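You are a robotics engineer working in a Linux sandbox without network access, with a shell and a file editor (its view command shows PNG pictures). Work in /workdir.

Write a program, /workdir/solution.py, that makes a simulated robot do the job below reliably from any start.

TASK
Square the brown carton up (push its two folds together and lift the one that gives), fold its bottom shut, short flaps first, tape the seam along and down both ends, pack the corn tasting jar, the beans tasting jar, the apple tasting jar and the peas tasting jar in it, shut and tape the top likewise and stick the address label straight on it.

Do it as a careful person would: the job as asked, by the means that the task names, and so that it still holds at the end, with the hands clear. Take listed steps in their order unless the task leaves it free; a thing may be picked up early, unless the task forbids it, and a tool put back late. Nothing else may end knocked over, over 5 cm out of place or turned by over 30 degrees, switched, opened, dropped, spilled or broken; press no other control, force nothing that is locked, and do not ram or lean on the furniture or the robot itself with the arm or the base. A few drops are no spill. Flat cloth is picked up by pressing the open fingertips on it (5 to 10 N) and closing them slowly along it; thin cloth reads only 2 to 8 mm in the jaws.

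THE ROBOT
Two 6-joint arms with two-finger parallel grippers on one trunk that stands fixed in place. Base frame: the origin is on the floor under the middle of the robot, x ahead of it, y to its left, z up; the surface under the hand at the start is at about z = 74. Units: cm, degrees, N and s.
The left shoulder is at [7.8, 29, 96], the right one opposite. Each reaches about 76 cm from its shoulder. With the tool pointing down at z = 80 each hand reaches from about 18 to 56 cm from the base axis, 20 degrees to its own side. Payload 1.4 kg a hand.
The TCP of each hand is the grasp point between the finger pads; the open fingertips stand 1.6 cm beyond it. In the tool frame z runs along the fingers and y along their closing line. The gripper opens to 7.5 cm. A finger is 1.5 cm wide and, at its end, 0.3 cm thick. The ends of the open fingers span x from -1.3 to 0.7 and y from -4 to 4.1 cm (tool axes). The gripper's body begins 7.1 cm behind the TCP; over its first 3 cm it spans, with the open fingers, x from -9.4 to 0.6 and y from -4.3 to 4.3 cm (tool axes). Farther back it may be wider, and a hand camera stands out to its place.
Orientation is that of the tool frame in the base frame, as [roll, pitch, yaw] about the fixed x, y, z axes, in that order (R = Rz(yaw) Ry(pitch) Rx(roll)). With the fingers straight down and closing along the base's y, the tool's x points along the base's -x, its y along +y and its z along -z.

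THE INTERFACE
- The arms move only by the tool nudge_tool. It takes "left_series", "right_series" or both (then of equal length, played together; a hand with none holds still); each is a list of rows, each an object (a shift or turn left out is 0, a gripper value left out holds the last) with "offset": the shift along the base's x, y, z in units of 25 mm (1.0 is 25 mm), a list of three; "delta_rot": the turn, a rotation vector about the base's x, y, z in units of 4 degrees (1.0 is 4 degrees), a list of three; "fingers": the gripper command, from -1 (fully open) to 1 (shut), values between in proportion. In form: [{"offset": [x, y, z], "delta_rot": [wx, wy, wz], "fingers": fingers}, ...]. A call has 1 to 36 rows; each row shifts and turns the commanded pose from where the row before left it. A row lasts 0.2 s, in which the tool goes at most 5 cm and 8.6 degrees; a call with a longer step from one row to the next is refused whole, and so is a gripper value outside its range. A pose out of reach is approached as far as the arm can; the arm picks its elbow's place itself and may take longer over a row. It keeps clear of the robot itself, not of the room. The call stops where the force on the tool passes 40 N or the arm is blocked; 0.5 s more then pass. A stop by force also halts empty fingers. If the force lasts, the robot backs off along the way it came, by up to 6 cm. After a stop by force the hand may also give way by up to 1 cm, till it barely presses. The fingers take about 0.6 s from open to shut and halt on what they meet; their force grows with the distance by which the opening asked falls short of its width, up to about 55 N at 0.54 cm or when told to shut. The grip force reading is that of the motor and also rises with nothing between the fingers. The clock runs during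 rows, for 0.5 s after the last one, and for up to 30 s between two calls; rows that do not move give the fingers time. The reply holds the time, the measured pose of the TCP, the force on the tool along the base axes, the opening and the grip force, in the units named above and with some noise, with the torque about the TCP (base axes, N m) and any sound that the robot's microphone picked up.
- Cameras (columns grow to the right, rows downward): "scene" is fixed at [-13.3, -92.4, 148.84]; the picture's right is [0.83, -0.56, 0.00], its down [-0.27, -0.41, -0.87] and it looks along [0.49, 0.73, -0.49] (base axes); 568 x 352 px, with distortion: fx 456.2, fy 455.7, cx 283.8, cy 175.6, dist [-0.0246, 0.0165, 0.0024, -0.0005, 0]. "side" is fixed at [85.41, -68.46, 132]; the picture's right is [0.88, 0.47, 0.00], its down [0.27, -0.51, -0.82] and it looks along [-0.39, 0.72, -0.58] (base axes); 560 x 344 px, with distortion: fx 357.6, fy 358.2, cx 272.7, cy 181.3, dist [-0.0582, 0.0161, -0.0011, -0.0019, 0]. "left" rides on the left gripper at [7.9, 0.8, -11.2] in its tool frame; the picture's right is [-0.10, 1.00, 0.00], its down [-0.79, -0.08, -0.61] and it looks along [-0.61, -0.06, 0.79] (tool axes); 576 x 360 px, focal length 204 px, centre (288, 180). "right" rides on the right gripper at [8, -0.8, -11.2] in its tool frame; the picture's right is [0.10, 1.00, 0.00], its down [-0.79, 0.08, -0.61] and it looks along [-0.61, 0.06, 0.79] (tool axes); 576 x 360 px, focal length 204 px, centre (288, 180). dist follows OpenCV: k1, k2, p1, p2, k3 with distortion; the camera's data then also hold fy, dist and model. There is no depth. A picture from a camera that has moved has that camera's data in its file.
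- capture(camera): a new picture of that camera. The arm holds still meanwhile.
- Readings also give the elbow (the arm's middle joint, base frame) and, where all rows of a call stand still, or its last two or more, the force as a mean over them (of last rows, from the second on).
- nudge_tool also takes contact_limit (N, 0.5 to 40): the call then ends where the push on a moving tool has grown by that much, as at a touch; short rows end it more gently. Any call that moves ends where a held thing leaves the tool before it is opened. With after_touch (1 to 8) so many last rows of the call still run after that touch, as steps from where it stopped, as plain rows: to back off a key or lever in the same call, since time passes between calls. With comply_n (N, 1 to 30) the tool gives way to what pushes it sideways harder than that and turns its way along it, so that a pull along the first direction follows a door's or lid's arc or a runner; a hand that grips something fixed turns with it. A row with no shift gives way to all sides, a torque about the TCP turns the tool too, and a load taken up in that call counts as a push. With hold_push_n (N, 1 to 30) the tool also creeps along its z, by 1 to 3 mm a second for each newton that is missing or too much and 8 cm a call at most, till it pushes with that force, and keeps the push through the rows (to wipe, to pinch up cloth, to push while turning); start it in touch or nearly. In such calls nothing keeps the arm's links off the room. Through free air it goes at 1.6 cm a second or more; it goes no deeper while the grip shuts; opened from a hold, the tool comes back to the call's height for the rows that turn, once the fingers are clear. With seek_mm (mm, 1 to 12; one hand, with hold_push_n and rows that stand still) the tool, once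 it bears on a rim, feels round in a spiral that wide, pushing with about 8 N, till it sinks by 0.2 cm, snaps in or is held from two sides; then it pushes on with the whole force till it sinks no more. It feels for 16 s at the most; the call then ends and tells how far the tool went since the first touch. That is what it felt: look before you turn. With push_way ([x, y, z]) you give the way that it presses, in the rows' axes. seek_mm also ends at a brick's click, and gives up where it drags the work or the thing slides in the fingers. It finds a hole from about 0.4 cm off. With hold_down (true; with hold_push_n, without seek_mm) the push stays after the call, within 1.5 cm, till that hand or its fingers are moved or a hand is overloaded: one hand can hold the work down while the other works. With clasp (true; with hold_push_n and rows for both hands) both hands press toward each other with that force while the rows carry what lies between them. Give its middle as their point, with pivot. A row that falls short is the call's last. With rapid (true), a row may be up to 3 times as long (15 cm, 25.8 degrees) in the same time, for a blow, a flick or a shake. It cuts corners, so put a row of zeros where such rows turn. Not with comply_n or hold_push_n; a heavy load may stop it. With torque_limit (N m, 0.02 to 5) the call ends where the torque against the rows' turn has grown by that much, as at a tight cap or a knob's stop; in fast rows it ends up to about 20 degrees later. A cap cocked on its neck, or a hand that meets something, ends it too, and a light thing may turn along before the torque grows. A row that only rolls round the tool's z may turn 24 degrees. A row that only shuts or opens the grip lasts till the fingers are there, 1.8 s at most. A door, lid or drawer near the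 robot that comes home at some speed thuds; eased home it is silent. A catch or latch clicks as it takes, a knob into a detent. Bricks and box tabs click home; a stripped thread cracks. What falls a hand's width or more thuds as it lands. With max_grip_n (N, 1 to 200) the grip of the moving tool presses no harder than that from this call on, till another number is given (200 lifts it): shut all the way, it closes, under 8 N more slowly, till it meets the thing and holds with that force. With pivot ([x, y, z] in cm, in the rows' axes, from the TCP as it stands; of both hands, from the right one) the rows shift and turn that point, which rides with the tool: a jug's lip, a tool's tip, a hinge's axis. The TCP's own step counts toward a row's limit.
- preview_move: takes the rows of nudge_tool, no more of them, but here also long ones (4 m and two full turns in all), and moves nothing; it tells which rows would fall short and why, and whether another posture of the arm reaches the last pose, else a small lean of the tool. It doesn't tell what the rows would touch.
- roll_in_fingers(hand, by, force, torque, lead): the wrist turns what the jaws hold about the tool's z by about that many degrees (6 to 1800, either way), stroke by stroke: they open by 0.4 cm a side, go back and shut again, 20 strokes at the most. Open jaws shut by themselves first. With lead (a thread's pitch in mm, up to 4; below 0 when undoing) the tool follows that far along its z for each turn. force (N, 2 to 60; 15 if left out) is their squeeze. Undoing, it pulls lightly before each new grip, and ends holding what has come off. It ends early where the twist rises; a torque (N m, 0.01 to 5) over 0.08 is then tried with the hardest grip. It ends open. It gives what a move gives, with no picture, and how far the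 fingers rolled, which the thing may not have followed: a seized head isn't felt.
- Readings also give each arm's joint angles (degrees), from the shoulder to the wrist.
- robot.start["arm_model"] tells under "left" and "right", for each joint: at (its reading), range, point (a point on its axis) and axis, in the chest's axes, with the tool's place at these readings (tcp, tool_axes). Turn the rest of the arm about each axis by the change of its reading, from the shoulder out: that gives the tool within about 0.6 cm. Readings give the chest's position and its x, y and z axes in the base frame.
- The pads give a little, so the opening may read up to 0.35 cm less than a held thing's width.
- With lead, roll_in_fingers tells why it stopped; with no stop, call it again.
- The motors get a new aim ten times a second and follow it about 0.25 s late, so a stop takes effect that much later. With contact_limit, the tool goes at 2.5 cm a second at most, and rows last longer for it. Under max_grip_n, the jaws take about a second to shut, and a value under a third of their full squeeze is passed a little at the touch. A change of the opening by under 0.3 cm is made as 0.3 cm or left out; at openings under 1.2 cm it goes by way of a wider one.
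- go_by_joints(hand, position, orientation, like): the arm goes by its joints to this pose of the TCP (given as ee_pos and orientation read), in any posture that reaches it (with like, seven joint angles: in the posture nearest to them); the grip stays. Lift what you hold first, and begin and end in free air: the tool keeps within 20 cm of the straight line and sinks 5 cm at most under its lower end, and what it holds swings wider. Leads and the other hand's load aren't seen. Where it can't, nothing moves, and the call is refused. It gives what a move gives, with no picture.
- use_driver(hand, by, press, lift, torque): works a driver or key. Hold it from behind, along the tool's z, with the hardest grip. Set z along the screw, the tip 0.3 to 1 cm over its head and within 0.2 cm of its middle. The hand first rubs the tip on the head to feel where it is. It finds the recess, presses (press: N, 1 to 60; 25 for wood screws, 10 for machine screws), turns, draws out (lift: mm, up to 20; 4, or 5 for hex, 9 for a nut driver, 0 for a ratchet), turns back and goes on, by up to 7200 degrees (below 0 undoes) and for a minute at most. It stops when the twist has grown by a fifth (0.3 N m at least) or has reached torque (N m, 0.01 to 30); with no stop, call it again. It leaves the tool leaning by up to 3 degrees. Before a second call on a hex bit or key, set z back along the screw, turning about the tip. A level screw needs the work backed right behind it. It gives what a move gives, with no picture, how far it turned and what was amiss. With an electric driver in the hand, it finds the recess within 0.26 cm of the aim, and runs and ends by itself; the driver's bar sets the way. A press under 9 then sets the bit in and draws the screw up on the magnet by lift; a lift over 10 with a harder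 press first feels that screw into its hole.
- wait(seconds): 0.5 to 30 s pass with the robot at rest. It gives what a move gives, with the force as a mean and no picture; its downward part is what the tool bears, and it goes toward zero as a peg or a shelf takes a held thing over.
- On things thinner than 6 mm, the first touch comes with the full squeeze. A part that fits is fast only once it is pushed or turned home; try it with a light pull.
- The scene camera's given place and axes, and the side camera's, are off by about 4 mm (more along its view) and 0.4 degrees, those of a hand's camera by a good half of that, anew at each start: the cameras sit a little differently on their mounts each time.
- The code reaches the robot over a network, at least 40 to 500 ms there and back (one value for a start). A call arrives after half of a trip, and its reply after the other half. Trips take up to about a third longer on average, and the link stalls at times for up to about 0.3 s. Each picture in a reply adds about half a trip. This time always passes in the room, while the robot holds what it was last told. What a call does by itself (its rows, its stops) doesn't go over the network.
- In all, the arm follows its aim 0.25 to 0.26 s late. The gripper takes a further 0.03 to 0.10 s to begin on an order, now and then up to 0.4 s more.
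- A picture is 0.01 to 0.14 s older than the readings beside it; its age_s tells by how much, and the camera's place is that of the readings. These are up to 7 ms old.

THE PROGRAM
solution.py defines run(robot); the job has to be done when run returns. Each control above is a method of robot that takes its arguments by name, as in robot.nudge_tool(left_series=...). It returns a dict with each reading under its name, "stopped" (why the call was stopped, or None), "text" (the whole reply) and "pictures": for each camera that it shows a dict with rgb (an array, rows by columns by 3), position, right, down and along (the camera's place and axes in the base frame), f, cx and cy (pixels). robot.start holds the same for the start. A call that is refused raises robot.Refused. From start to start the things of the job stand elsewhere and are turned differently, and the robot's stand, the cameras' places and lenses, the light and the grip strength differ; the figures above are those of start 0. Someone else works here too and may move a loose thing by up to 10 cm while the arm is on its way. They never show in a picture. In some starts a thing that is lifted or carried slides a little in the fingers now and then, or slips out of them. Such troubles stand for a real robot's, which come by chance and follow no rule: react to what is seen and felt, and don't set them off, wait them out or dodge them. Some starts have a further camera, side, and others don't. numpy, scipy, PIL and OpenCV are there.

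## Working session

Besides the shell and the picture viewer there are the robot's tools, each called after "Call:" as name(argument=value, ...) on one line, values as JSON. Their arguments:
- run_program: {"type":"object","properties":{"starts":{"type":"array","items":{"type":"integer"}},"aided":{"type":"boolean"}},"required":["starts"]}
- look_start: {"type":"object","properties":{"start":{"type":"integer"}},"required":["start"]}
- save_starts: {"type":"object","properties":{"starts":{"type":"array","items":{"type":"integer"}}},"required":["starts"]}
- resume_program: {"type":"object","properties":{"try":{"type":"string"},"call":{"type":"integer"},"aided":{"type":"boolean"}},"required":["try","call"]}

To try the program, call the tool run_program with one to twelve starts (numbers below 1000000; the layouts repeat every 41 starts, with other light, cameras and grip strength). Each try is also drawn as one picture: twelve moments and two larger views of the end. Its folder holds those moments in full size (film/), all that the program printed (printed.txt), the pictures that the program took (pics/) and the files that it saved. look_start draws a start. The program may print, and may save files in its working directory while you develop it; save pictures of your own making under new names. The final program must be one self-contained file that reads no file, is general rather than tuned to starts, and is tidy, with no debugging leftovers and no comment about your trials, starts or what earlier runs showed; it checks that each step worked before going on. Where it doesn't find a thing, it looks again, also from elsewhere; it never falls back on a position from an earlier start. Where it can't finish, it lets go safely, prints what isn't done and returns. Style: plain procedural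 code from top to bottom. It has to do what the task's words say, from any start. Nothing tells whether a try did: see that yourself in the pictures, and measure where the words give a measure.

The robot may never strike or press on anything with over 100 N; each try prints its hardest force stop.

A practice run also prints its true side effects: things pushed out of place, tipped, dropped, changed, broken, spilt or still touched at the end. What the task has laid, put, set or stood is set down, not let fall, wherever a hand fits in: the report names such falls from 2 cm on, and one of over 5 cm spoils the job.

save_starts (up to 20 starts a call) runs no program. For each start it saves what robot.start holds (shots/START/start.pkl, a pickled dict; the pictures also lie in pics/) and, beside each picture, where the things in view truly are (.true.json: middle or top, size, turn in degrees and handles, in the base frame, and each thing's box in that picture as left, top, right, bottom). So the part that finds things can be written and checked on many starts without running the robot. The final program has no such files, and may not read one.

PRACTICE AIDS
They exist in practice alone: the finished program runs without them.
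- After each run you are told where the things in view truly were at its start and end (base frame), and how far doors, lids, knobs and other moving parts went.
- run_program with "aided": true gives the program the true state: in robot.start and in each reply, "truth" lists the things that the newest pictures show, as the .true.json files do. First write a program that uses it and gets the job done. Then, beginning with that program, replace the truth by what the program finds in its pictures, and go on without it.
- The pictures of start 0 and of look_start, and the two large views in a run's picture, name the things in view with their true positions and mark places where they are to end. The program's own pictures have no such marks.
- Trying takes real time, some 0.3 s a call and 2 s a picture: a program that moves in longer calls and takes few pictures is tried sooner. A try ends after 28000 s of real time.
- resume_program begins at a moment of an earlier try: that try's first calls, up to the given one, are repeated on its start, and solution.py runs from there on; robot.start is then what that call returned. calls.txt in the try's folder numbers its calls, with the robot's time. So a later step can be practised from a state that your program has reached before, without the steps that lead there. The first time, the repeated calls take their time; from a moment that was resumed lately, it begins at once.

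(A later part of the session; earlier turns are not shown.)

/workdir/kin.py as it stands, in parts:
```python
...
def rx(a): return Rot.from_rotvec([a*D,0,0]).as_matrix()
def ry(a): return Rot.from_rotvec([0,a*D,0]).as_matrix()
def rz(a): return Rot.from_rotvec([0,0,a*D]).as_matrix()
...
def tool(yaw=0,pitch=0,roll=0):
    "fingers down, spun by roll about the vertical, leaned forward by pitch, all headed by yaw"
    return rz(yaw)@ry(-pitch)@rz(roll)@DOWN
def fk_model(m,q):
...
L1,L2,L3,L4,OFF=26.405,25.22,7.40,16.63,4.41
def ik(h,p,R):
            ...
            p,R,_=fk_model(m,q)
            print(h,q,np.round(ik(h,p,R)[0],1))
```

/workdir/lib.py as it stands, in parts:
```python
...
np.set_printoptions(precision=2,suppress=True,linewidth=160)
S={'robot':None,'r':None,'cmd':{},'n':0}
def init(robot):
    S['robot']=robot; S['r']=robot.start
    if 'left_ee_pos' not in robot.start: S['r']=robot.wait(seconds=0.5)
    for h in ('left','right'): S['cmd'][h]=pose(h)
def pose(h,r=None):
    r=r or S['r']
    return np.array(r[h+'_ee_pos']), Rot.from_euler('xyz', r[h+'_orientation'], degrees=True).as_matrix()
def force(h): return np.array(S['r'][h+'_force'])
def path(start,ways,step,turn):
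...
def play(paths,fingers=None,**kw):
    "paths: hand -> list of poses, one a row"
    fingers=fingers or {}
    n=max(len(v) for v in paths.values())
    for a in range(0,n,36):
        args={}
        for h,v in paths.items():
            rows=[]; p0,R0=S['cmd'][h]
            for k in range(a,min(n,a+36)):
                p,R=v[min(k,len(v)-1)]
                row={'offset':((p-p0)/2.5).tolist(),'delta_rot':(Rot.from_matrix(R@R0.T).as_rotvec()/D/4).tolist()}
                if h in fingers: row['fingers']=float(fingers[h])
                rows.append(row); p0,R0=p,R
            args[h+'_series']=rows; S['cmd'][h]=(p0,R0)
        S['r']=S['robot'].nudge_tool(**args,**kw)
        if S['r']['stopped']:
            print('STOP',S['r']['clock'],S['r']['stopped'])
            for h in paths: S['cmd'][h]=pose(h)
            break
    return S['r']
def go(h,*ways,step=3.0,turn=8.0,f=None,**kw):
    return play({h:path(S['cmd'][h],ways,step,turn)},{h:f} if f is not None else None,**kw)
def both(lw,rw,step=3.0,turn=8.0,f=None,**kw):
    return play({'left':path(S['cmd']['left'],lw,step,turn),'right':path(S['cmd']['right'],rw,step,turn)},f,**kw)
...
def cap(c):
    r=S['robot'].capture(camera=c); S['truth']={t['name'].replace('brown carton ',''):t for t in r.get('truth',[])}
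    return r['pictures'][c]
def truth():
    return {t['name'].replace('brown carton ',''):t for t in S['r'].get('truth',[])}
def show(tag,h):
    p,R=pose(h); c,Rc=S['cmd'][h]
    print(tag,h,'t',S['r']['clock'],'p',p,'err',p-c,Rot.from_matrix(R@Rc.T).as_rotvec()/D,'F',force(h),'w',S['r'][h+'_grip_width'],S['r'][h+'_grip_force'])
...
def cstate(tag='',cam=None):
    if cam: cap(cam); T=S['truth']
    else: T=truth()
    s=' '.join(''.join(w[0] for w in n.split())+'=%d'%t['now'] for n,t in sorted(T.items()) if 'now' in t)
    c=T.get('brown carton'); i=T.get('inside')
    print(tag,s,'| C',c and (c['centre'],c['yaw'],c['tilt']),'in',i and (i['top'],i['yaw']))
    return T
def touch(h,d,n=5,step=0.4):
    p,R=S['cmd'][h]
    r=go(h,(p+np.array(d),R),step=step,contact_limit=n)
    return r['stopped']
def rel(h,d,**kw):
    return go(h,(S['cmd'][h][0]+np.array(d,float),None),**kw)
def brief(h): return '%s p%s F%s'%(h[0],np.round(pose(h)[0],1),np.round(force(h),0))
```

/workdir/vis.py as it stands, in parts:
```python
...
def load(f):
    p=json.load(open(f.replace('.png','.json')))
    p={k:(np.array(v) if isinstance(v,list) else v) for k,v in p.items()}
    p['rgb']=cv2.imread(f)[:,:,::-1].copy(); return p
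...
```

Call:
resume_program(try="005_start13", call=5, aided=true)

```text
start 13: the program ran to its end; ended at 51 s after 28 calls; force stops 1, the hardest at 42 N; side effects: none; picture: runs/008_start13/film.png
truly, at the start (base frame, cm): brown carton middle [32.4, 1.0, 74.2], turned -92.0 degrees; corn tasting jar middle [22.3, 36.4, 77.9], turned -96.0 degrees; brown carton inside top [28.4, 1.1, 81.1], turned -92.0 degrees; beans tasting jar middle [21.3, 27.4, 77.9], turned -96.0 degrees; apple tasting jar middle [30.9, 35.4, 77.9], turned -96.0 degrees; peas tasting jar middle [29.9, 26.5, 77.9], turned -96.0 degrees; address label middle [45.7, 21.6, 81.5], turned -101.0 degrees; brown carton left bottom flap middle [24.9, 4.0, 74.8], turned to 0.0 degrees (shut 90.0, open 0.0); brown carton left wall middle [32.5, 3.7, 74.8], turned to 2.0 degrees (shut 90.0, open 0.0); brown carton front bottom flap middle [24.4, 1.3, 74.2], turned to 0.0 degrees (shut 90.0, open 0.0); brown carton left top flap middle [40.1, 3.4, 74.8], turned to 0.0 degrees (shut 90.0, open 0.0); brown carton back bottom flap middle [23.9, -12.2, 75.0], turned to 0.0 degrees (shut 90.0, open 0.0); brown carton back wall middle [31.9, -12.5, 75.0], turned to 178.0 degrees (shut 90.0, open 0.0); brown carton front top flap middle [40.4, 0.7, 74.2], turned to 0.0 degrees (shut 90.0, open 0.0); tasting jar board middle [26.1, 31.4, 74.4], turned -96.0 degrees; brown carton back top flap middle [39.9, -12.8, 75.0], turned to 0.0 degrees (shut 90.0, open 0.0)
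truly, at the end (base frame, cm): brown carton middle [34.6, -5.3, 74.2], turned -95.0 degrees; corn tasting jar middle [22.3, 36.4, 77.9], turned -96.0 degrees; brown carton inside top [30.7, -5.0, 81.1], turned -95.0 degrees; beans tasting jar middle [21.3, 27.4, 77.9], turned -96.0 degrees; apple tasting jar middle [30.9, 35.4, 77.9], turned -96.0 degrees; address label middle [45.7, 21.6, 81.5], turned -101.0 degrees; brown carton left wall middle [34.8, -2.5, 74.8], turned to 2.0 degrees (shut 90.0, open 0.0); brown carton left bottom flap middle [27.2, -1.9, 74.8], turned to 0.2 degrees (shut 90.0, open 0.0); brown carton left top flap middle [42.4, -3.1, 74.8], turned to 0.2 degrees (shut 90.0, open 0.0); brown carton front bottom flap middle [26.6, -4.6, 74.2], turned to -0.0 degrees (shut 90.0, open 0.0); brown carton front top flap middle [42.6, -5.9, 74.2], turned to 0.1 degrees (shut 90.0, open 0.0); brown carton back wall middle [33.5, -18.7, 75.0], turned to 178.0 degrees (shut 90.0, open 0.0); brown carton back top flap middle [41.5, -19.4, 75.0], turned to 0.3 degrees (shut 90.0, open 0.0); brown carton back bottom flap middle [25.5, -18.1, 75.0], turned to 0.3 degrees (shut 90.0, open 0.0); label feeder middle [49.0, 21.0, 77.7], turned -101.0 degrees; red tape gun middle [40.4, -43.9, 76.9], turned -4.0 degrees
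truly, parts that move: brown carton left bottom flap turns from 90 (shut) to 0 (open) degrees: 0 at the start, 0 to 0.2 on the way, 0.2 at the end; brown carton left wall turns from 90 (shut) to 0 (open) degrees: 2 at the start, 2 to 2 on the way, 2 at the end; brown carton front bottom flap turns from 90 (shut) to 0 (open) degrees: 0 at the start, 0 to 0 on the way, -0 at the end; brown carton left top flap turns from 90 (shut) to 0 (open) degrees: 0 at the start, 0 to 0.2 on the way, 0.2 at the end; brown carton back bottom flap turns from 90 (shut) to 0 (open) degrees: 0 at the start, 0 to 0.3 on the way, 0.3 at the end; brown carton back wall turns from 90 (shut) to 0 (open) degrees: 178 at the start, 178 to 178 on the way, 178 at the end; brown carton front top flap turns from 90 (shut) to 0 (open) degrees: 0 at the start, 0 to 0.1 on the way, 0.1 at the end; brown carton back top flap turns from 90 (shut) to 0 (open) degrees: 0 at the start, 0 to 0.3 on the way, 0.3 at the end
5 75.6] F[ 1. 10. 12.] r p[ 34.3 -32.4  75.4] F[ 1. -0. -1.]
E right t 23.1 p [ 34.36 -27.71  75.48] err [-0.07 -0.27 -0.06] [-0.61 -0.18  0.4 ] F [ 0.6 -2.7 -0.1] w 0.0 39.4
pinch bbf=0 btf=0 bw=178 fbf=0 ftf=0 lbf=0 ltf=0 lw=2 rbf=0 rw=2 | C ([35.1, -4.1, 74.2], -93.0, 0) in ([31.2, -3.9, 81.1], -93.0)
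l p[35.3  5.5 75.6] F[ 2.  9. 13.] r p[ 34.4 -27.6  75.4] F[ 1. -5.  2.]
pressed bbf=0 btf=0 bw=178 fbf=0 ftf=0 lbf=0 ltf=0 lw=2 rbf=0 rw=2 | C ([35.1, -4.0, 74.2], -93.0, 0) in ([31.2, -3.9, 81.2], -93.0)
l p[35.3  5.5 75.6] F[ 2. 10. 12.] r p[ 34.4 -27.5  75.4] F[ 1. -9.  8.]
pressed bbf=0 btf=0 bw=178 fbf=0 ftf=0 lbf=0 ltf=0 lw=2 rbf=0 rw=2 | C ([35.1, -4.0, 74.3], -93.0, 0) in ([31.2, -3.9, 81.2], -93.0)
l p[35.3  5.5 75.6] F[ 1. 10. 12.] r p[ 34.5 -27.5  75.9] F[ 0. -3. -1.]
a4 bbf=0 btf=0 bw=178 fbf=0 ftf=0 lbf=0 ltf=0 lw=2 rbf=0 rw=2 | C ([35.1, -4.0, 74.4], -92.0, 1) in ([31.1, -3.8, 81.3], -92.0)
l p[35.3  5.5 75.6] F[ 2. 10. 13.] r p[ 34.5 -27.4  77.4] F[ 0. -4. -1.]
a10 bbf=0 btf=0 bw=178 fbf=0 ftf=0 lbf=0 ltf=0 lw=2 rbf=0 rw=2 | C ([35.2, -4.0, 74.8], -92.0, 3) in ([31.2, -3.5, 81.7], -92.0)
l p[35.3  5.5 75.6] F[ 1. 10. 12.] r p[ 34.6 -26.8  81.5] F[ 1. -9.  0.]
a30 bbf=0 btf=0 bw=178 fbf=0 ftf=0 lbf=0 ltf=0 lw=2 rbf=0 rw=2 | C ([35.1, -3.9, 76.0], -92.0, 10) in ([31.2, -2.5, 82.8], -92.0)
l p[35.3  5.5 75.6] F[ 4. 10. 14.] r p[ 34.3 -25.1  85.9] F[  0. -23.   5.]
a60 bbf=0 btf=0 bw=178 fbf=0 ftf=0 lbf=0 ltf=0 lw=2 rbf=0 rw=2 | C ([35.1, -3.6, 77.2], -93.0, 18) in ([31.1, -1.3, 83.8], -93.0)
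STOP 35.7 stopped in row 6 (right hand): the arm was blocked (hand on something outside); the commanded pose is now the measured one
l p[35.2  6.  75.7] F[-2.  2.  5.] r p[ 33.4 -25.3  87.5] F[0. 0. 0.]
a90 bbf=0 btf=0 bw=178 fbf=0 ftf=0 lbf=0 ltf=0 lw=2 rbf=0 rw=2 | C ([34.7, -4.0, 74.2], -95.0, 0) in ([30.8, -3.7, 81.1], -95.0)
STOP 37.5 stopped in row 6 (left hand): the force on the tool passed its limit at 42 N (the readings are from after the stop); the commanded pose is now the measured one
l p[35.   5.8 75.7] F[-0.  4.  6.] r p[ 35.  -14.2  88.4] F[ 2.  1. -0.]
a110 bbf=0 btf=0 bw=178 fbf=0 ftf=0 lbf=0 ltf=0 lw=2 rbf=0 rw=2 | C ([34.6, -5.3, 74.2], -95.0, 0) in ([30.7, -5.0, 81.1], -95.0)
released bbf=0 btf=0 bw=178 fbf=0 ftf=0 lbf=0 ltf=0 lw=2 rbf=0 rw=2 | C ([34.6, -5.3, 74.2], -95.0, 0) in ([30.7, -5.0, 81.1], -95.0)
later bbf=0 btf=0 bw=178 fbf=0 ftf=0 lbf=0 ltf=0 lw=2 rbf=0 rw=2 | C ([34.6, -5.3, 74.2], -95.0, 0) in ([30.7, -5.0, 81.1], -95.0)
```

```bash
cd /workdir; ls runs/008_start13/pics/*.png | xargs -n1 basename | tr '\n' ' '; cat runs/008_start13/calls.txt | tr '\n' ';' | sed 's/nudge_tool/n/g'; python3 - <<'E'
import cv2,numpy as np,glob
g=lambda im:(255*(im/255.)**0.6).astype(np.uint8)
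a=cv2.imread('runs/005_start13/pics/022_left.png')[120:220,130:450][::-1,::-1]
fl=sorted(glob.glob('runs/008_start13/pics/*left.png'))[-1]; fr=sorted(glob.glob('runs/008_start13/pics/*right.png'))[-1]
b=cv2.imread(fl)[0:260,0:320][::-1,::-1]; c=cv2.imread(fr)[0:260,256:576][::-1,::-1]
a=cv2.resize(g(a),(1600,500),interpolation=cv2.INTER_CUBIC)
bc=cv2.resize(g(np.hstack([c,b])),(1600,650),interpolation=cv2.INTER_CUBIC)
cv2.imwrite('tmp/a.png',np.vstack([a,bc]))
E
```

```text
007_scene.png 013_left.png 014_right.png 018_scene.png 022_scene.png 024_scene.png 026_scene.png 028_scene.png 030_scene.png 032_scene.png 034_scene.png 037_scene.png 1 2.0 s n;2 4.5 s n;3 5.3 s n;4 7.8 s n;5 8.8 s n;6 8.8 s capture;7 12.7 s n;8 14.9 s n;9 17.3 s n;10 18.9 s n;11 18.9 s capture;12 19.1 s capture;13 19.9 s n;14 23.1 s n;15 23.2 s capture;16 24.3 s n;17 25.3 s n;18 27.3 s n;19 27.4 s capture;20 29.5 s n;21 29.6 s capture;22 31.6 s n;23 31.7 s capture;24 33.8 s n;25 33.9 s capture;26 35.7 s n;27 35.8 s capture;28 37.5 s n;29 37.6 s capture;30 40.3 s n;31 40.4 s capture;32 51.0 s wait;33 51.1 s capture;
```

View /workdir/tmp/a.png

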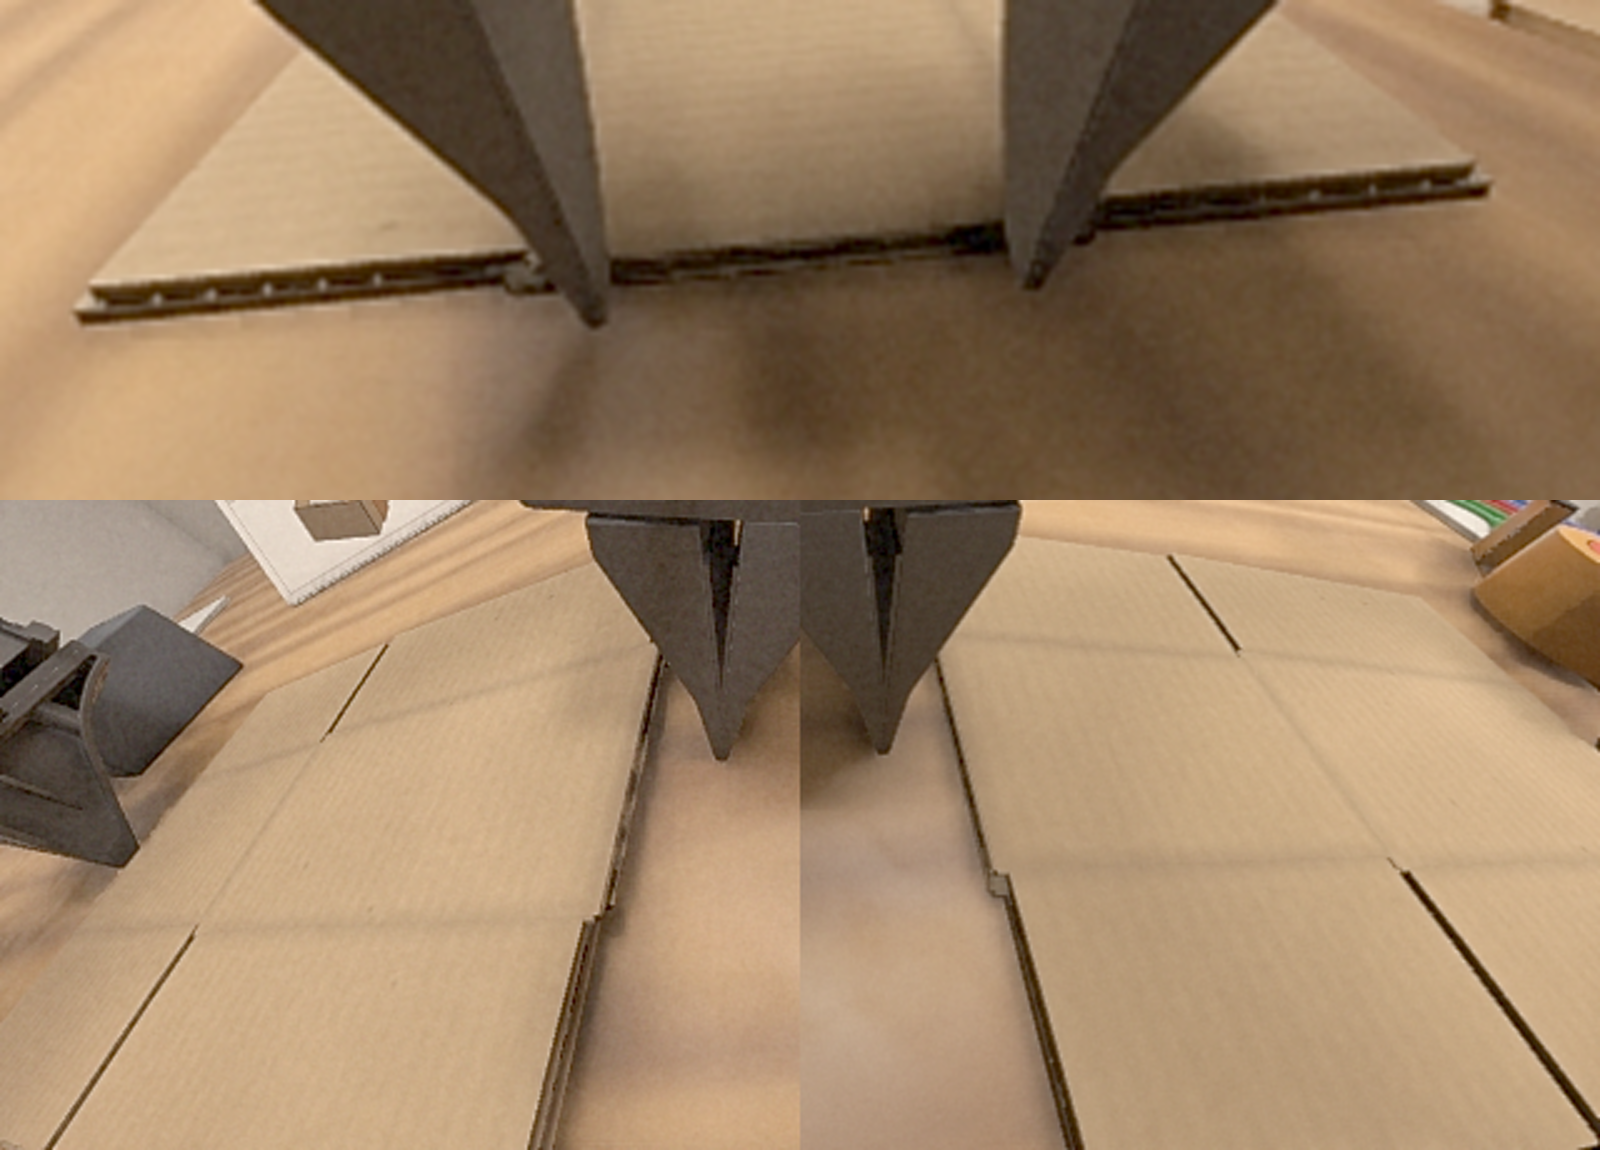

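```bash
cd /workdir; cat > solution.py <<'E'
import sys; sys.path.insert(0,'/workdir')
from lib import *
def run(robot):
    init(robot)
    a=-92*D
    ex=np.array([np.cos(a),np.sin(a),0]); ey=np.array([-ex[1],ex[0],0]); Z=np.array([0,0,1.])
    go('left',(S['cmd']['left'][0]+Z*1-ex*0.5,tool(-92,-5,90)))
    touch('left',[0,0,-2],3); show('table','left')
    rel('left',ex*2.7+0.1*Z,step=0.5); print(brief('left'),brief('right')); cap('left')
    rel('right',0.15*Z)
    touch('right',-ex*5,6); show('E','right'); cstate('pinch','scene')
    for k in range(9):
        r=both([(S['cmd']['left'][0]+ex*0.25,None)],[(S['cmd']['right'][0]-ex*0.25,None)],step=0.1); print(brief('left'),brief('right'),end=' '); T=cstate('')
        if r['stopped']: break
    cap('left'); cap('right')
E
```

```text
(no output)
```

Call:
resume_program(try="008_start13", call=9, aided=true)

```text
start 13: the program ran to its end; ended at 38 s after 18 calls; force stops 0; side effects: gift right is still touched; gift left is still touched; picture: runs/009_start13/film.png
truly, at the start (base frame, cm): brown carton middle [32.4, 1.0, 74.2], turned -92.0 degrees; corn tasting jar middle [22.3, 36.4, 77.9], turned -96.0 degrees; brown carton inside top [28.4, 1.1, 81.1], turned -92.0 degrees; beans tasting jar middle [21.3, 27.4, 77.9], turned -96.0 degrees; apple tasting jar middle [30.9, 35.4, 77.9], turned -96.0 degrees; peas tasting jar middle [29.9, 26.5, 77.9], turned -96.0 degrees; address label middle [45.7, 21.6, 81.5], turned -101.0 degrees; brown carton left bottom flap middle [24.9, 4.0, 74.8], turned to 0.0 degrees (shut 90.0, open 0.0); brown carton left wall middle [32.5, 3.7, 74.8], turned to 2.0 degrees (shut 90.0, open 0.0); brown carton front bottom flap middle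 [24.4, 1.3, 74.2], turned to 0.0 degrees (shut 90.0, open 0.0); brown carton left top flap middle [40.1, 3.4, 74.8], turned to 0.0 degrees (shut 90.0, open 0.0); brown carton back bottom flap middle [23.9, -12.2, 75.0], turned to 0.0 degrees (shut 90.0, open 0.0); brown carton back wall middle [31.9, -12.5, 75.0], turned to 178.0 degrees (shut 90.0, open 0.0); brown carton front top flap middle [40.4, 0.7, 74.2], turned to 0.0 degrees (shut 90.0, open 0.0); tasting jar board middle [26.1, 31.4, 74.4], turned -96.0 degrees; brown carton back top flap middle [39.9, -12.8, 75.0], turned to 0.0 degrees (shut 90.0, open 0.0)
truly, at the end (base frame, cm): brown carton middle [34.6, -4.7, 74.3], turned -91.0 degrees; corn tasting jar middle [22.3, 36.4, 77.9], turned -96.0 degrees; brown carton inside top [30.6, -4.8, 81.3], turned -91.0 degrees; beans tasting jar middle [21.3, 27.4, 77.9], turned -96.0 degrees; apple tasting jar middle [30.9, 35.4, 77.9], turned -96.0 degrees; peas tasting jar middle [29.9, 26.5, 77.9], turned -96.0 degrees; address label middle [45.7, 21.6, 81.5], turned -101.0 degrees; brown carton left wall middle [34.6, -2.0, 75.0], turned to 2.0 degrees (shut 90.0, open 0.0); brown carton right wall middle [34.3, -21.0, 74.4], turned to 2.0 degrees (shut 90.0, open 0.0); brown carton left top flap middle [42.2, -2.1, 75.0], turned to 0.0 degrees (shut 90.0, open 0.0); brown carton back wall middle [34.3, -18.2, 75.1], turned to 178.0 degrees (shut 90.0, open 0.0); brown carton left bottom flap middle [27.0, -1.9, 75.0], turned to 0.0 degrees (shut 90.0, open 0.0); brown carton right bottom flap middle [26.7, -20.9, 74.4], turned to -0.0 degrees (shut 90.0, open 0.0); brown carton front top flap middle [42.6, -4.9, 74.3], turned to 0.0 degrees (shut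 90.0, open 0.0); brown carton front bottom flap middle [26.6, -4.6, 74.3], turned to 0.0 degrees (shut 90.0, open 0.0); brown carton back top flap middle [42.4, -18.4, 75.1], turned to 0.0 degrees (shut 90.0, open 0.0)
truly, parts that move: brown carton left bottom flap turns from 90 (shut) to 0 (open) degrees: 0 at the start, 0 to 0 on the way, 0 at the end; brown carton left wall turns from 90 (shut) to 0 (open) degrees: 2 at the start, 2 to 2 on the way, 2 at the end; brown carton front bottom flap turns from 90 (shut) to 0 (open) degrees: 0 at the start, 0 to 0 on the way, 0 at the end; brown carton left top flap turns from 90 (shut) to 0 (open) degrees: 0 at the start, 0 to 0 on the way, 0 at the end; brown carton back bottom flap turns from 90 (shut) to 0 (open) degrees: 0 at the start, 0 to 0 on the way, 0 at the end; brown carton back wall turns from 90 (shut) to 0 (open) degrees: 178 at the start, 178 to 178 on the way, 178 at the end; brown carton front top flap turns from 90 (shut) to 0 (open) degrees: 0 at the start, 0 to 0 on the way, 0 at the end; brown carton back top flap turns from 90 (shut) to 0 (open) degrees: 0 at the start, 0 to 0 on the way, 0 at the end
STOP 20.3 stopped in row 5 (left hand): the force on the tool changed by as much as was asked; the commanded pose now lies on the row's line, as far along as the tool got
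table left t 20.3 p [35.4   6.71 75.68] err [0. 0. 0.] [0. 0. 0.] F [-0.2  0.8 -0.1] w 0.0 41.3
l p[35.4  4.  75.9] F[-2.  1.  0.] r p[ 34.2 -32.4  75.4] F[0. 1. 0.]
STOP 26.3 stopped in row 13 (right hand): the force on the tool changed by as much as was asked; the commanded pose now lies on the row's line, as far along as the tool got
E right t 26.3 p [ 34.36 -28.67  75.47] err [0. 0. 0.] [0. 0. 0.] F [-0.3  0.3  0.4] w 0.0 39.4
pinch bbf=0 btf=0 bw=178 fbf=0 ftf=0 lbf=0 ltf=0 lw=2 | C ([34.9, -4.8, 74.2], -92.0, 0) in ([30.9, -4.7, 81.1], -92.0)
l p[35.2  4.4 76. ] F[-1.  2.  0.] r p[ 34.4 -28.5  75.4] F[ 0. -2. -0.]  bbf=0 btf=0 bw=178 fbf=0 ftf=0 lbf=0 ltf=0 lw=2 | C ([34.9, -4.8, 74.2], -92.0, 0) in ([30.9, -4.7, 81.1], -92.0)
l p[35.1  4.4 76. ] F[0. 3. 2.] r p[ 34.4 -28.4  75.4] F[ 0. -5.  3.]  bbf=0 btf=0 bw=178 fbf=0 ftf=0 lbf=0 ltf=0 lw=2 | C ([34.8, -4.8, 74.2], -92.0, 0) in ([30.9, -4.7, 81.1], -92.0)
l p[35.   4.3 76. ] F[-1.  4. -0.] r p[ 34.4 -28.4  75.4] F[ 1. -4.  3.]  bbf=0 btf=0 bw=178 fbf=0 ftf=0 lbf=0 ltf=0 lw=2 | C ([34.8, -4.8, 74.2], -91.0, 0) in ([30.8, -4.7, 81.1], -91.0)
l p[35.   4.3 76. ] F[-0.  5.  0.] r p[ 34.4 -28.3  75.4] F[ 2. -5.  5.]  bbf=0 btf=0 bw=178 fbf=0 ftf=0 lbf=0 ltf=0 lw=2 | C ([34.8, -4.8, 74.2], -91.0, 0) in ([30.8, -4.7, 81.1], -91.0)
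l p[35.   4.3 76. ] F[-0.  4.  1.] r p[ 34.4 -28.3  75.4] F[ 1. -7.  7.]  bbf=0 btf=0 bw=178 fbf=0 ftf=0 lbf=0 ltf=0 lw=2 | C ([34.7, -4.8, 74.2], -91.0, 0) in ([30.8, -4.7, 81.1], -91.0)
l p[34.9  4.3 76.1] F[-2.  6. -0.] r p[ 34.4 -28.2  75.4] F[ 0. -9.  7.]  bbf=0 btf=0 bw=178 fbf=0 ftf=0 lbf=0 ltf=0 lw=2 | C ([34.7, -4.8, 74.2], -91.0, 0) in ([30.7, -4.7, 81.2], -91.0)
l p[34.8  4.3 76.1] F[-1.  6. -0.] r p[ 34.4 -28.2  75.4] F[  1. -10.  10.]  bbf=0 btf=0 bw=178 fbf=0 ftf=0 lbf=0 ltf=0 lw=2 | C ([34.6, -4.8, 74.2], -91.0, 0) in ([30.6, -4.7, 81.2], -91.0)
l p[34.8  4.2 76.1] F[-1.  6. -1.] r p[ 34.4 -28.2  75.4] F[  1. -11.  12.]  bbf=0 btf=0 bw=178 fbf=0 ftf=0 lbf=0 ltf=0 lw=2 | C ([34.6, -4.8, 74.2], -91.0, 0) in ([30.7, -4.7, 81.2], -91.0)
l p[34.8  4.2 76.2] F[-2.  8. -0.] r p[ 34.4 -28.1  75.4] F[  1. -12.  16.]  bbf=0 btf=0 bw=178 fbf=0 ftf=0 lbf=0 ltf=0 lw=2 | C ([34.6, -4.7, 74.3], -91.0, 1) in ([30.6, -4.8, 81.3], -91.0)
```

```bash
cd /workdir; python3 - <<'E'
s=open('lib.py').read()
s=s.replace("""        if S['r']['stopped']:
            print('STOP',S['r']['clock'],S['r']['stopped'])""","""        LOG.append({'r':{k:v for k,v in S['r'].items() if k not in('pictures','text')},'cmd':dict(S['cmd']),'kw':kw}); pickle.dump(LOG,open('log.pkl','wb'))
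        extra=[l for l in S['r']['text'].split('\\n') if not l.startswith(('left_','right_','clock','chest','stopped')) and 'joints allow' not in l]
        if extra: print('  NOTE',S['r']['clock'],extra)
        if S['r']['stopped']:
            if 'as much as was asked' not in S['r']['stopped']: print('STOP',S['r']['clock'],S['r']['stopped'][:110])""")
s=s.replace("S={'robot'","LOG=[]\nS={'robot'")
open('lib.py','w').write(s)
E
cat > solution.py <<'E'
import sys; sys.path.insert(0,'/workdir')
from lib import *
def run(robot):
    init(robot)
    a=-92*D
    ex=np.array([np.cos(a),np.sin(a),0]); ey=np.array([-ex[1],ex[0],0]); Z=np.array([0,0,1.])
    want={h:pose(h) for h in ('left','right')}
    want['left']=(want['left'][0]-0.2*Z,want['left'][1])
    for k in range(16):
        W={}
        for h,s in (('left',1),('right',-1)):
            p,R=pose(h); c,Rc=S['cmd'][h]
            e=want[h][0]-p; e-=ex*(e@ex)
            w=Rot.from_matrix(want[h][1]@R.T).as_rotvec()
            W[h]=[(c+0.8*e+s*ex*0.12-Z*0.0-(Z*force(h)[2]*-0.02 if force(h)[2]>4 else 0),Rot.from_rotvec(0.8*w-s*ey*1.3*D).as_matrix()@Rc)]
        r=both(W['left'],W['right'],step=0.15,turn=1); print(brief('left'),brief('right'),end=' '); T=truth(); print(T['left wall']['now'],T['brown carton']['centre'] if 'brown carton' in T else '',[np.round(Rot.from_matrix(pose(h)[1]@want[h][1].T).as_rotvec()/D) for h in want])
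        if r['stopped'] or T['left wall']['now']>5: break
    cap('left'); cap('right')
E
```

```text
(no output)
```

Call:
resume_program(try="009_start13", call=16, aided=true)

```text
start 13: the program ran to its end; ended at 40 s after 18 calls; force stops 0; side effects: gift right is still touched; gift left is still touched; picture: runs/010_start13/film.png
truly, at the start (base frame, cm): brown carton middle [32.4, 1.0, 74.2], turned -92.0 degrees; corn tasting jar middle [22.3, 36.4, 77.9], turned -96.0 degrees; brown carton inside top [28.4, 1.1, 81.1], turned -92.0 degrees; beans tasting jar middle [21.3, 27.4, 77.9], turned -96.0 degrees; apple tasting jar middle [30.9, 35.4, 77.9], turned -96.0 degrees; peas tasting jar middle [29.9, 26.5, 77.9], turned -96.0 degrees; address label middle [45.7, 21.6, 81.5], turned -101.0 degrees; brown carton left bottom flap middle [24.9, 4.0, 74.8], turned to 0.0 degrees (shut 90.0, open 0.0); brown carton left wall middle [32.5, 3.7, 74.8], turned to 2.0 degrees (shut 90.0, open 0.0); brown carton front bottom flap middle [24.4, 1.3, 74.2], turned to 0.0 degrees (shut 90.0, open 0.0); brown carton left top flap middle [40.1, 3.4, 74.8], turned to 0.0 degrees (shut 90.0, open 0.0); brown carton back bottom flap middle [23.9, -12.2, 75.0], turned to 0.0 degrees (shut 90.0, open 0.0); brown carton back wall middle [31.9, -12.5, 75.0], turned to 178.0 degrees (shut 90.0, open 0.0); brown carton front top flap middle [40.4, 0.7, 74.2], turned to 0.0 degrees (shut 90.0, open 0.0); tasting jar board middle [26.1, 31.4, 74.4], turned -96.0 degrees; brown carton back top flap middle [39.9, -12.8, 75.0], turned to 0.0 degrees (shut 90.0, open 0.0)
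truly, at the end (base frame, cm): brown carton middle [34.9, -4.6, 74.2], turned -92.0 degrees; corn tasting jar middle [22.3, 36.4, 77.9], turned -96.0 degrees; brown carton inside top [31.0, -4.5, 81.1], turned -92.0 degrees; beans tasting jar middle [21.3, 27.4, 77.9], turned -96.0 degrees; apple tasting jar middle [30.9, 35.4, 77.9], turned -96.0 degrees; peas tasting jar middle [29.9, 26.5, 77.9], turned -96.0 degrees; address label middle [45.7, 21.6, 81.5], turned -101.0 degrees; brown carton left wall middle [35.0, -1.9, 74.8], turned to 2.0 degrees (shut 90.0, open 0.0); brown carton right wall middle [34.4, -20.9, 74.4], turned to 2.0 degrees (shut 90.0, open 0.0); brown carton left top flap middle [42.6, -2.1, 74.8], turned to 0.0 degrees (shut 90.0, open 0.0); brown carton back wall middle [34.5, -18.1, 75.0], turned to 178.0 degrees (shut 90.0, open 0.0); brown carton left bottom flap middle [27.4, -1.6, 74.8], turned to 0.0 degrees (shut 90.0, open 0.0); brown carton right bottom flap middle [26.8, -20.6, 74.4], turned to -0.0 degrees (shut 90.0, open 0.0); brown carton front top flap middle [42.9, -4.9, 74.2], turned to 0.0 degrees (shut 90.0, open 0.0); brown carton front bottom flap middle [26.9, -4.4, 74.2], turned to 0.0 degrees (shut 90.0, open 0.0); brown carton back top flap middle [42.5, -18.4, 75.0], turned to 0.0 degrees (shut 90.0, open 0.0)
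truly, parts that move: brown carton left bottom flap turns from 90 (shut) to 0 (open) degrees: 0 at the start, 0 to 0 on the way, 0 at the end; brown carton left wall turns from 90 (shut) to 0 (open) degrees: 2 at the start, 2 to 2 on the way, 2 at the end; brown carton front bottom flap turns from 90 (shut) to 0 (open) degrees: 0 at the start, 0 to 0 on the way, 0 at the end; brown carton left top flap turns from 90 (shut) to 0 (open) degrees: 0 at the start, 0 to 0 on the way, 0 at the end; brown carton back bottom flap turns from 90 (shut) to 0 (open) degrees: 0 at the start, 0 to 0 on the way, 0 at the end; brown carton back wall turns from 90 (shut) to 0 (open) degrees: 178 at the start, 178 to 178 on the way, 178 at the end; brown carton front top flap turns from 90 (shut) to 0 (open) degrees: 0 at the start, 0 to 0 on the way, 0 at the end; brown carton back top flap turns from 90 (shut) to 0 (open) degrees: 0 at the start, 0 to 0 on the way, 0 at the end
l p[35.2  4.4 75.8] F[ 2. -0. -0.] r p[ 34.3 -28.6  75.4] F[ 0. -1.  1.] 2.0 [34.9, -4.9, 74.2] [array([-1., -0., -0.]), array([ 1., -0.,  0.])]
l p[35.2  4.4 75.8] F[-2.  2.  2.] r p[ 34.4 -28.6  75.4] F[-2. -0.  0.] 2.0 [34.9, -4.9, 74.2] [array([-1.,  0., -0.]), array([1., 0., 0.])]
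l p[35.2  4.4 75.8] F[-1.  2.  1.] r p[ 34.4 -28.5  75.4] F[-0. -1.  0.] 2.0 [34.9, -4.9, 74.2] [array([-1.,  0., -0.]), array([ 1., -0.,  0.])]
l p[35.2  4.4 75.8] F[-2.  2.  1.] r p[ 34.4 -28.5  75.4] F[ 3. -3.  1.] 2.0 [34.9, -4.8, 74.2] [array([-1.,  0., -0.]), array([ 1., -0.,  0.])]
l p[35.2  4.4 75.8] F[-1.  3.  2.] r p[ 34.3 -28.5  75.4] F[-1. -2.  0.] 2.0 [34.9, -4.8, 74.2] [array([-1.,  0.,  0.]), array([1., 0., 0.])]
l p[35.2  4.4 75.8] F[2. 1. 2.] r p[ 34.3 -28.4  75.4] F[-1. -1. -0.] 2.0 [34.9, -4.8, 74.2] [array([-2.,  0.,  0.]), array([2., 0., 0.])]
l p[35.2  4.4 75.8] F[-1.  4.  1.] r p[ 34.4 -28.4  75.4] F[-1. -4.  2.] 2.0 [34.9, -4.8, 74.2] [array([-1.,  0.,  0.]), array([ 1., -0.,  0.])]
l p[35.2  4.4 75.8] F[-2.  4. -0.] r p[ 34.4 -28.4  75.4] F[ 0. -6.  2.] 2.0 [34.9, -4.8, 74.2] [array([-1.,  0.,  0.]), array([ 1., -0.,  0.])]
l p[35.2  4.4 75.8] F[3. 3. 1.] r p[ 34.3 -28.3  75.4] F[-0. -3. -1.] 2.0 [34.9, -4.7, 74.2] [array([-1.,  0., -0.]), array([ 1., -0.,  0.])]
l p[35.2  4.5 75.8] F[2. 2. 5.] r p[ 34.4 -28.2  75.4] F[-0. -5.  1.] 2.0 [34.9, -4.7, 74.2] [array([-1.,  0., -0.]), array([ 1., -0.,  0.])]
l p[35.2  4.5 75.8] F[1. 3. 3.] r p[ 34.4 -28.2  75.4] F[ 1. -4.  0.] 2.0 [34.9, -4.7, 74.2] [array([-1.,  0., -0.]), array([ 1., -0.,  0.])]
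l p[35.2  4.5 75.8] F[2. 3. 4.] r p[ 34.4 -28.2  75.4] F[ 1. -8.  3.] 2.0 [34.9, -4.6, 74.2] [array([-1.,  0.,  0.]), array([ 1., -0.,  0.])]
l p[35.2  4.5 75.8] F[-0.  6.  2.] r p[ 34.3 -28.2  75.4] F[ 1. -8.  2.] 2.0 [34.9, -4.6, 74.2] [array([-1.,  0.,  0.]), array([ 1., -0.,  0.])]
l p[35.2  4.5 75.8] F[-1.  6.  2.] r p[ 34.3 -28.2  75.4] F[-0. -6. -1.] 2.0 [34.9, -4.6, 74.2] [array([-1.,  0., -0.]), array([ 1., -0., -0.])]
l p[35.2  4.5 75.8] F[1. 6. 3.] r p[ 34.3 -28.2  75.4] F[-2. -7.  0.] 2.0 [34.9, -4.6, 74.2] [array([-1., -0., -0.]), array([1., 0., 0.])]
l p[35.2  4.5 75.8] F[-1.  6.  3.] r p[ 34.4 -28.1  75.4] F[  2. -10.   3.] 2.0 [34.9, -4.6, 74.2] [array([-1., -0., -0.]), array([ 1., -0.,  0.])]
```

```bash
cd /workdir; cat >> kin.py <<'E'
E
cat > jac.py <<'E'
from kin import *
import pickle
M0=pickle.load(open('/workdir/shots/0/start.pkl','rb'))['arm_model']
def jac(h,q7):
    p,R,_=fk_model(M0[h],q7); J=[]
    for j in [0,1,3,4,5,6]:
        q=list(q7); q[j]+=0.01
        p2,R2,_=fk_model(M0[h],q)
        J.append(np.r_[(p2-p)/100,Rot.from_matrix(R2@R.T).as_rotvec()]/(0.01*D))
    return np.array(J).T
E
python3 - <<'E'
from jac import *
np.set_printoptions(precision=2,suppress=True,linewidth=200)
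L=pickle.load(open('runs/010_start13/log.pkl','rb'))
for h in ('left','right'):
  for e in L[::3]:
    r=e['r']; q7=r[h+'_joint angles']; q=np.delete(q7,2)
    qc=ik(h,*e['cmd'][h])[0]
    tau=jac(h,q7).T@np.r_[r[h+'_force'],r[h+'_wrist_torque']]
    print(h,'dq',q-qc,'tau',tau,'dp',np.array(r[h+'_ee_pos'])-e['cmd'][h][0],r[h+'_wrist_torque'])
E
```

```text
left dq [ 0.1  -0.09  0.12  0.19  0.56  0.11] tau [-0.39 -0.24 -0.51 -0.34  0.16  0.02] dp [-0.03  0.13  0.01] [0.01, 0.01, 0.01]
left dq [ 0.14  0.08 -0.1   1.09  0.95 -0.16] tau [-0.27  0.39  1.05  0.79  0.1  -0.08] dp [-0.17  0.45  0.03] [0.01, 0.03, 0.03]
left dq [-0.17 -0.3   0.49  1.17  1.13 -0.42] tau [-0.95  0.37  1.07  0.82  0.42 -0.13] dp [-0.25  0.84  0.08] [0.03, 0.01, 0.04]
left dq [-0.23  0.   -0.11  2.54  1.95 -0.75] tau [-0.86 -1.81 -0.92  0.14  0.35 -0.09] dp [-0.32  1.26  0.17] [0.04, -0.03, -0.01]
left dq [-0.39  0.12 -0.27  3.34  2.35 -0.94] tau [-1.8   0.08  1.26  1.12  0.79 -0.23] dp [-0.39  1.62  0.15] [0.01, -0.05, 0.05]
left dq [-0.29 -0.21  0.29  3.52  3.15 -1.29] tau [-1.65 -0.22  1.2   1.28  0.68 -0.25] dp [-0.53  1.97  0.19] [0.03, 0.03, 0.04]
right dq [-0.1  -0.03  0.01 -0.03  0.17 -0.03] tau [-0.19 -0.18 -0.13  0.    0.08  0.01] dp [ 0.02 -0.09 -0.04] [-0.03, 0.02, -0.02]
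right dq [-0.07 -0.01 -0.   -0.29  0.91 -0.17] tau [-0.89 -0.79 -1.34 -0.63  0.37 -0.09] dp [ 0.12 -0.32 -0.14] [-0.04, 0.03, 0.0]
right dq [-0.25  0.2  -0.27  0.06  1.37 -0.67] tau [-1.2  -0.45 -0.21  0.05  0.56 -0.16] dp [ 0.07 -0.56 -0.22] [0.0, -0.03, 0.01]
right dq [-0.32  0.07 -0.16 -0.29  1.95 -1.3 ] tau [-1.28 -0.29 -0.25 -0.08  0.68 -0.26] dp [ 0.12 -0.79 -0.31] [0.01, -0.05, 0.07]
right dq [-0.41 -0.03 -0.18 -0.42  2.78 -1.48] tau [-2.22 -0.91 -1.13 -0.42  1.03 -0.26] dp [ 0.2  -1.1  -0.41] [-0.01, -0.01, -0.02]
right dq [-0.5  -0.05 -0.31 -0.51  3.64 -1.55] tau [-2.8  -1.46 -1.65 -0.5   1.3  -0.38] dp [ 0.27 -1.37 -0.5 ] [-0.04, 0.05, 0.07]
```

```bash
cd /workdir; python3 - <<'E'
s=open('kin.py').read()
s=s.replace("LS=-1\n","""LS=-1
def fk(h,q):
    "TCP, tool axes, and each joint's axis and a point on it"
    s=1 if h=='right' else -1
    A=rz(s*q[0]); n=A[:,1]
    p1=np.array([6,-30*s,96.]); p2=p1+2*A[:,0]
    p3=p2+L1*(A@ry(q[1]))[:,2]
    p4=p3+L2*(A@ry(q[1]+q[2]-13.75))[:,2]
    B=A@ry(q[1]+q[2]+q[3]); W=p4+L3*B[:,2]
    R=B@rx(s*(q[4]-90))@rz(s*q[5])
    p=W+L4*R[:,2]+OFF*R[:,0]
    return p,R,np.array([[0,0,s],n,n,n,s*B[:,0],s*R[:,2]]),np.array([p1,p2,p3,p4,W,W])
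KQ=np.array([5,5,5,0.33,0.35,0.21])
def pressing(h,p,R,F,at=None):
    "the pose to command so that the tool stays at p,R while it pushes with F"
    q=ik(h,p,R)[0]
    if q is None: return p,R
    _,_,ax,pt=fk(h,q)
    at=p if at is None else at
    tau=np.einsum('ij,ij->i',ax,np.cross((at-pt)/100,F))
    return fk(h,q+tau/KQ)[:2]
""")
s=s.replace("print(h,q,np.round(ik(h,p,R)[0],1))","p2,R2=fk(h,np.delete(q,2))[:2]; print(h,q,np.round(ik(h,p,R)[0],1),np.round(p2-p,2),abs(R2-R).max())")
open('kin.py','w').write(s)
E
python3 kin.py
cat > solution.py <<'E'
import sys; sys.path.insert(0,'/workdir')
from lib import *
def run(robot):
    init(robot)
    a=-92*D
    ex=np.array([np.cos(a),np.sin(a),0]); ey=np.array([-ex[1],ex[0],0]); Z=np.array([0,0,1.])
    want={h:pose(h) for h in ('left','right')}
    want['left']=(want['left'][0]-0.25*Z,want['left'][1])
    for F in [5,10,14,18,22,26,30,34]:
        W={}
        for h,s in (('left',1),('right',-1)):
            W[h]=[pressing(h,want[h][0]+s*ex*F*0.03,want[h][1],s*ex*F)]
        r=both(W['left'],W['right'],step=0.3,turn=1); print(F,brief('left'),brief('right'),end=' '); T=truth(); print(T['left wall']['now'],T['brown carton']['centre'] if 'brown carton' in T else '',[np.round(Rot.from_matrix(pose(h)[1]@want[h][1].T).as_rotvec()/D) for h in want])
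        if r['stopped'] or T['left wall']['now']>5: break
    cap('left'); cap('right')
E
```

```text
left [28.29, 11.0, 0.0, 90.05, 78.88, 89.79, 28.14] [28.3 11.  90.  78.9 89.8 28.1] [-0.01 -0.    0.  ] 9.356972751738092e-05
left [10, 30, 0, 80, 40, 60, 50] [10. 30. 80. 40. 60. 50.] [-0.01 -0.01  0.  ] 7.123396866859366e-05
left [-20, 50, 0, 60, -20, 130, -100] [ -20.   50.   60.  -20.  130. -100.] [-0.01 -0.    0.  ] 4.8495102380696764e-05
right [34.22, 21.41, 0.0, 83.5, 74.94, 89.8, 34.15] [34.2 21.4 83.5 74.9 89.8 34.1] [-0.01 -0.01  0.  ] 7.41518200587318e-05
right [10, 30, 0, 80, 40, 60, 50] [10. 30. 80. 40. 60. 50.] [-0.01  0.   -0.  ] 6.153569899675082e-05
right [-20, 50, 0, 60, -20, 130, -100] [ -20.   50.   60.  -20.  130. -100.] [-0.   -0.    0.01] 7.057039793645359e-05
```

Call:
resume_program(try="009_start13", call=16, aided=true)

```text
start 13: the program ran to its end; ended at 40 s after 10 calls; force stops 0; side effects: gift right is still touched; gift left is still touched; picture: runs/011_start13/film.png
truly, at the start (base frame, cm): brown carton middle [32.4, 1.0, 74.2], turned -92.0 degrees; corn tasting jar middle [22.3, 36.4, 77.9], turned -96.0 degrees; brown carton inside top [28.4, 1.1, 81.1], turned -92.0 degrees; beans tasting jar middle [21.3, 27.4, 77.9], turned -96.0 degrees; apple tasting jar middle [30.9, 35.4, 77.9], turned -96.0 degrees; peas tasting jar middle [29.9, 26.5, 77.9], turned -96.0 degrees; address label middle [45.7, 21.6, 81.5], turned -101.0 degrees; brown carton left bottom flap middle [24.9, 4.0, 74.8], turned to 0.0 degrees (shut 90.0, open 0.0); brown carton left wall middle [32.5, 3.7, 74.8], turned to 2.0 degrees (shut 90.0, open 0.0); brown carton front bottom flap middle [24.4, 1.3, 74.2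], turned to 0.0 degrees (shut 90.0, open 0.0); brown carton left top flap middle [40.1, 3.4, 74.8], turned to 0.0 degrees (shut 90.0, open 0.0); brown carton back bottom flap middle [23.9, -12.2, 75.0], turned to 0.0 degrees (shut 90.0, open 0.0); brown carton back wall middle [31.9, -12.5, 75.0], turned to 178.0 degrees (shut 90.0, open 0.0); brown carton front top flap middle [40.4, 0.7, 74.2], turned to 0.0 degrees (shut 90.0, open 0.0); tasting jar board middle [26.1, 31.4, 74.4], turned -96.0 degrees; brown carton back top flap middle [39.9, -12.8, 75.0], turned to 0.0 degrees (shut 90.0, open 0.0)
truly, at the end (base frame, cm): brown carton middle [35.0, -4.6, 74.3], turned -92.0 degrees; corn tasting jar middle [22.3, 36.4, 77.9], turned -96.0 degrees; brown carton inside top [31.0, -4.5, 81.3], turned -92.0 degrees; beans tasting jar middle [21.3, 27.4, 77.9], turned -96.0 degrees; apple tasting jar middle [30.9, 35.4, 77.9], turned -96.0 degrees; peas tasting jar middle [29.9, 26.5, 77.9], turned -96.0 degrees; address label middle [45.7, 21.6, 81.5], turned -101.0 degrees; brown carton left wall middle [35.1, -1.8, 75.0], turned to 2.0 degrees (shut 90.0, open 0.0); brown carton right wall middle [34.4, -20.9, 74.4], turned to 2.0 degrees (shut 90.0, open 0.0); brown carton left top flap middle [42.7, -2.1, 75.0], turned to 0.0 degrees (shut 90.0, open 0.0); brown carton back wall middle [34.5, -18.1, 75.1], turned to 178.0 degrees (shut 90.0, open 0.0); brown carton left bottom flap middle [27.5, -1.6, 75.0], turned to 0.0 degrees (shut 90.0, open 0.0); brown carton right bottom flap middle [26.8, -20.6, 74.5], turned to -0.0 degrees (shut 90.0, open 0.0); brown carton front top flap middle [43.0, -4.9, 74.3], turned to 0.0 degrees (shut 90.0, open 0.0);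 brown carton front bottom flap middle [27.0, -4.3, 74.4], turned to 0.0 degrees (shut 90.0, open 0.0); brown carton back top flap middle [42.5, -18.4, 75.1], turned to 0.0 degrees (shut 90.0, open 0.0)
truly, parts that move: brown carton left bottom flap turns from 90 (shut) to 0 (open) degrees: 0 at the start, 0 to 0 on the way, 0 at the end; brown carton left wall turns from 90 (shut) to 0 (open) degrees: 2 at the start, 2 to 2 on the way, 2 at the end; brown carton front bottom flap turns from 90 (shut) to 0 (open) degrees: 0 at the start, 0 to 0 on the way, 0 at the end; brown carton left top flap turns from 90 (shut) to 0 (open) degrees: 0 at the start, 0 to 0 on the way, 0 at the end; brown carton back bottom flap turns from 90 (shut) to 0 (open) degrees: 0 at the start, 0 to 0 on the way, 0 at the end; brown carton back wall turns from 90 (shut) to 0 (open) degrees: 178 at the start, 178 to 178 on the way, 178 at the end; brown carton front top flap turns from 90 (shut) to 0 (open) degrees: 0 at the start, 0 to 0 on the way, 0 at the end; brown carton back top flap turns from 90 (shut) to 0 (open) degrees: 0 at the start, 0 to 0 on the way, 0 at the end
5 l p[35.2  4.2 75.9] F[3. 2. 4.] r p[ 34.3 -28.4  75.5] F[-0. -4. -1.] 2.0 [34.9, -4.8, 74.2] [array([-0., -0., -0.]), array([ 0.,  0., -0.])]
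10 l p[35.3  4.2 75.9] F[0. 8. 2.] r p[ 34.3 -28.2  75.5] F[  1. -10.   3.] 2.0 [34.9, -4.7, 74.2] [array([ 1., -0.,  0.]), array([0., 0., 0.])]
14 l p[35.3  4.1 76. ] F[ 2. 10.  2.] r p[ 34.2 -28.1  75.4] F[  1. -11.   3.] 2.0 [34.9, -4.7, 74.2] [array([ 1., -0.,  0.]), array([0., 0., 0.])]
18 l p[35.3  4.  76. ] F[ 0. 15.  0.] r p[ 34.3 -28.   75.5] F[ -1. -14.   1.] 2.0 [34.9, -4.7, 74.2] [array([ 1., -1.,  0.]), array([ 0.,  0., -0.])]
22 l p[35.3  4.  76. ] F[ 2. 17.  0.] r p[ 34.3 -27.9  75.5] F[  0. -17.   4.] 2.0 [34.9, -4.6, 74.2] [array([ 2., -1.,  0.]), array([-0.,  0.,  0.])]
26 l p[35.2  3.8 76. ] F[ 1. 22.  0.] r p[ 34.2 -27.8  75.5] F[ -2. -20.   3.] 2.0 [34.9, -4.6, 74.2] [array([ 2., -1.,  0.]), array([-0.,  0.,  0.])]
30 l p[35.3  3.8 76.3] F[ 2. 22.  0.] r p[ 34.2 -27.7  75.5] F[ -1. -24.   3.] 2.0 [35.0, -4.6, 74.3] [array([ 2., -1.,  0.]), array([-1.,  0.,  0.])]
34 l p[35.3  3.7 76.3] F[ 3. 25.  0.] r p[ 34.2 -27.6  75.5] F[  0. -31.  10.] 2.0 [35.0, -4.6, 74.3] [array([ 2., -1., -0.]), array([-1.,  0.,  0.])]
```

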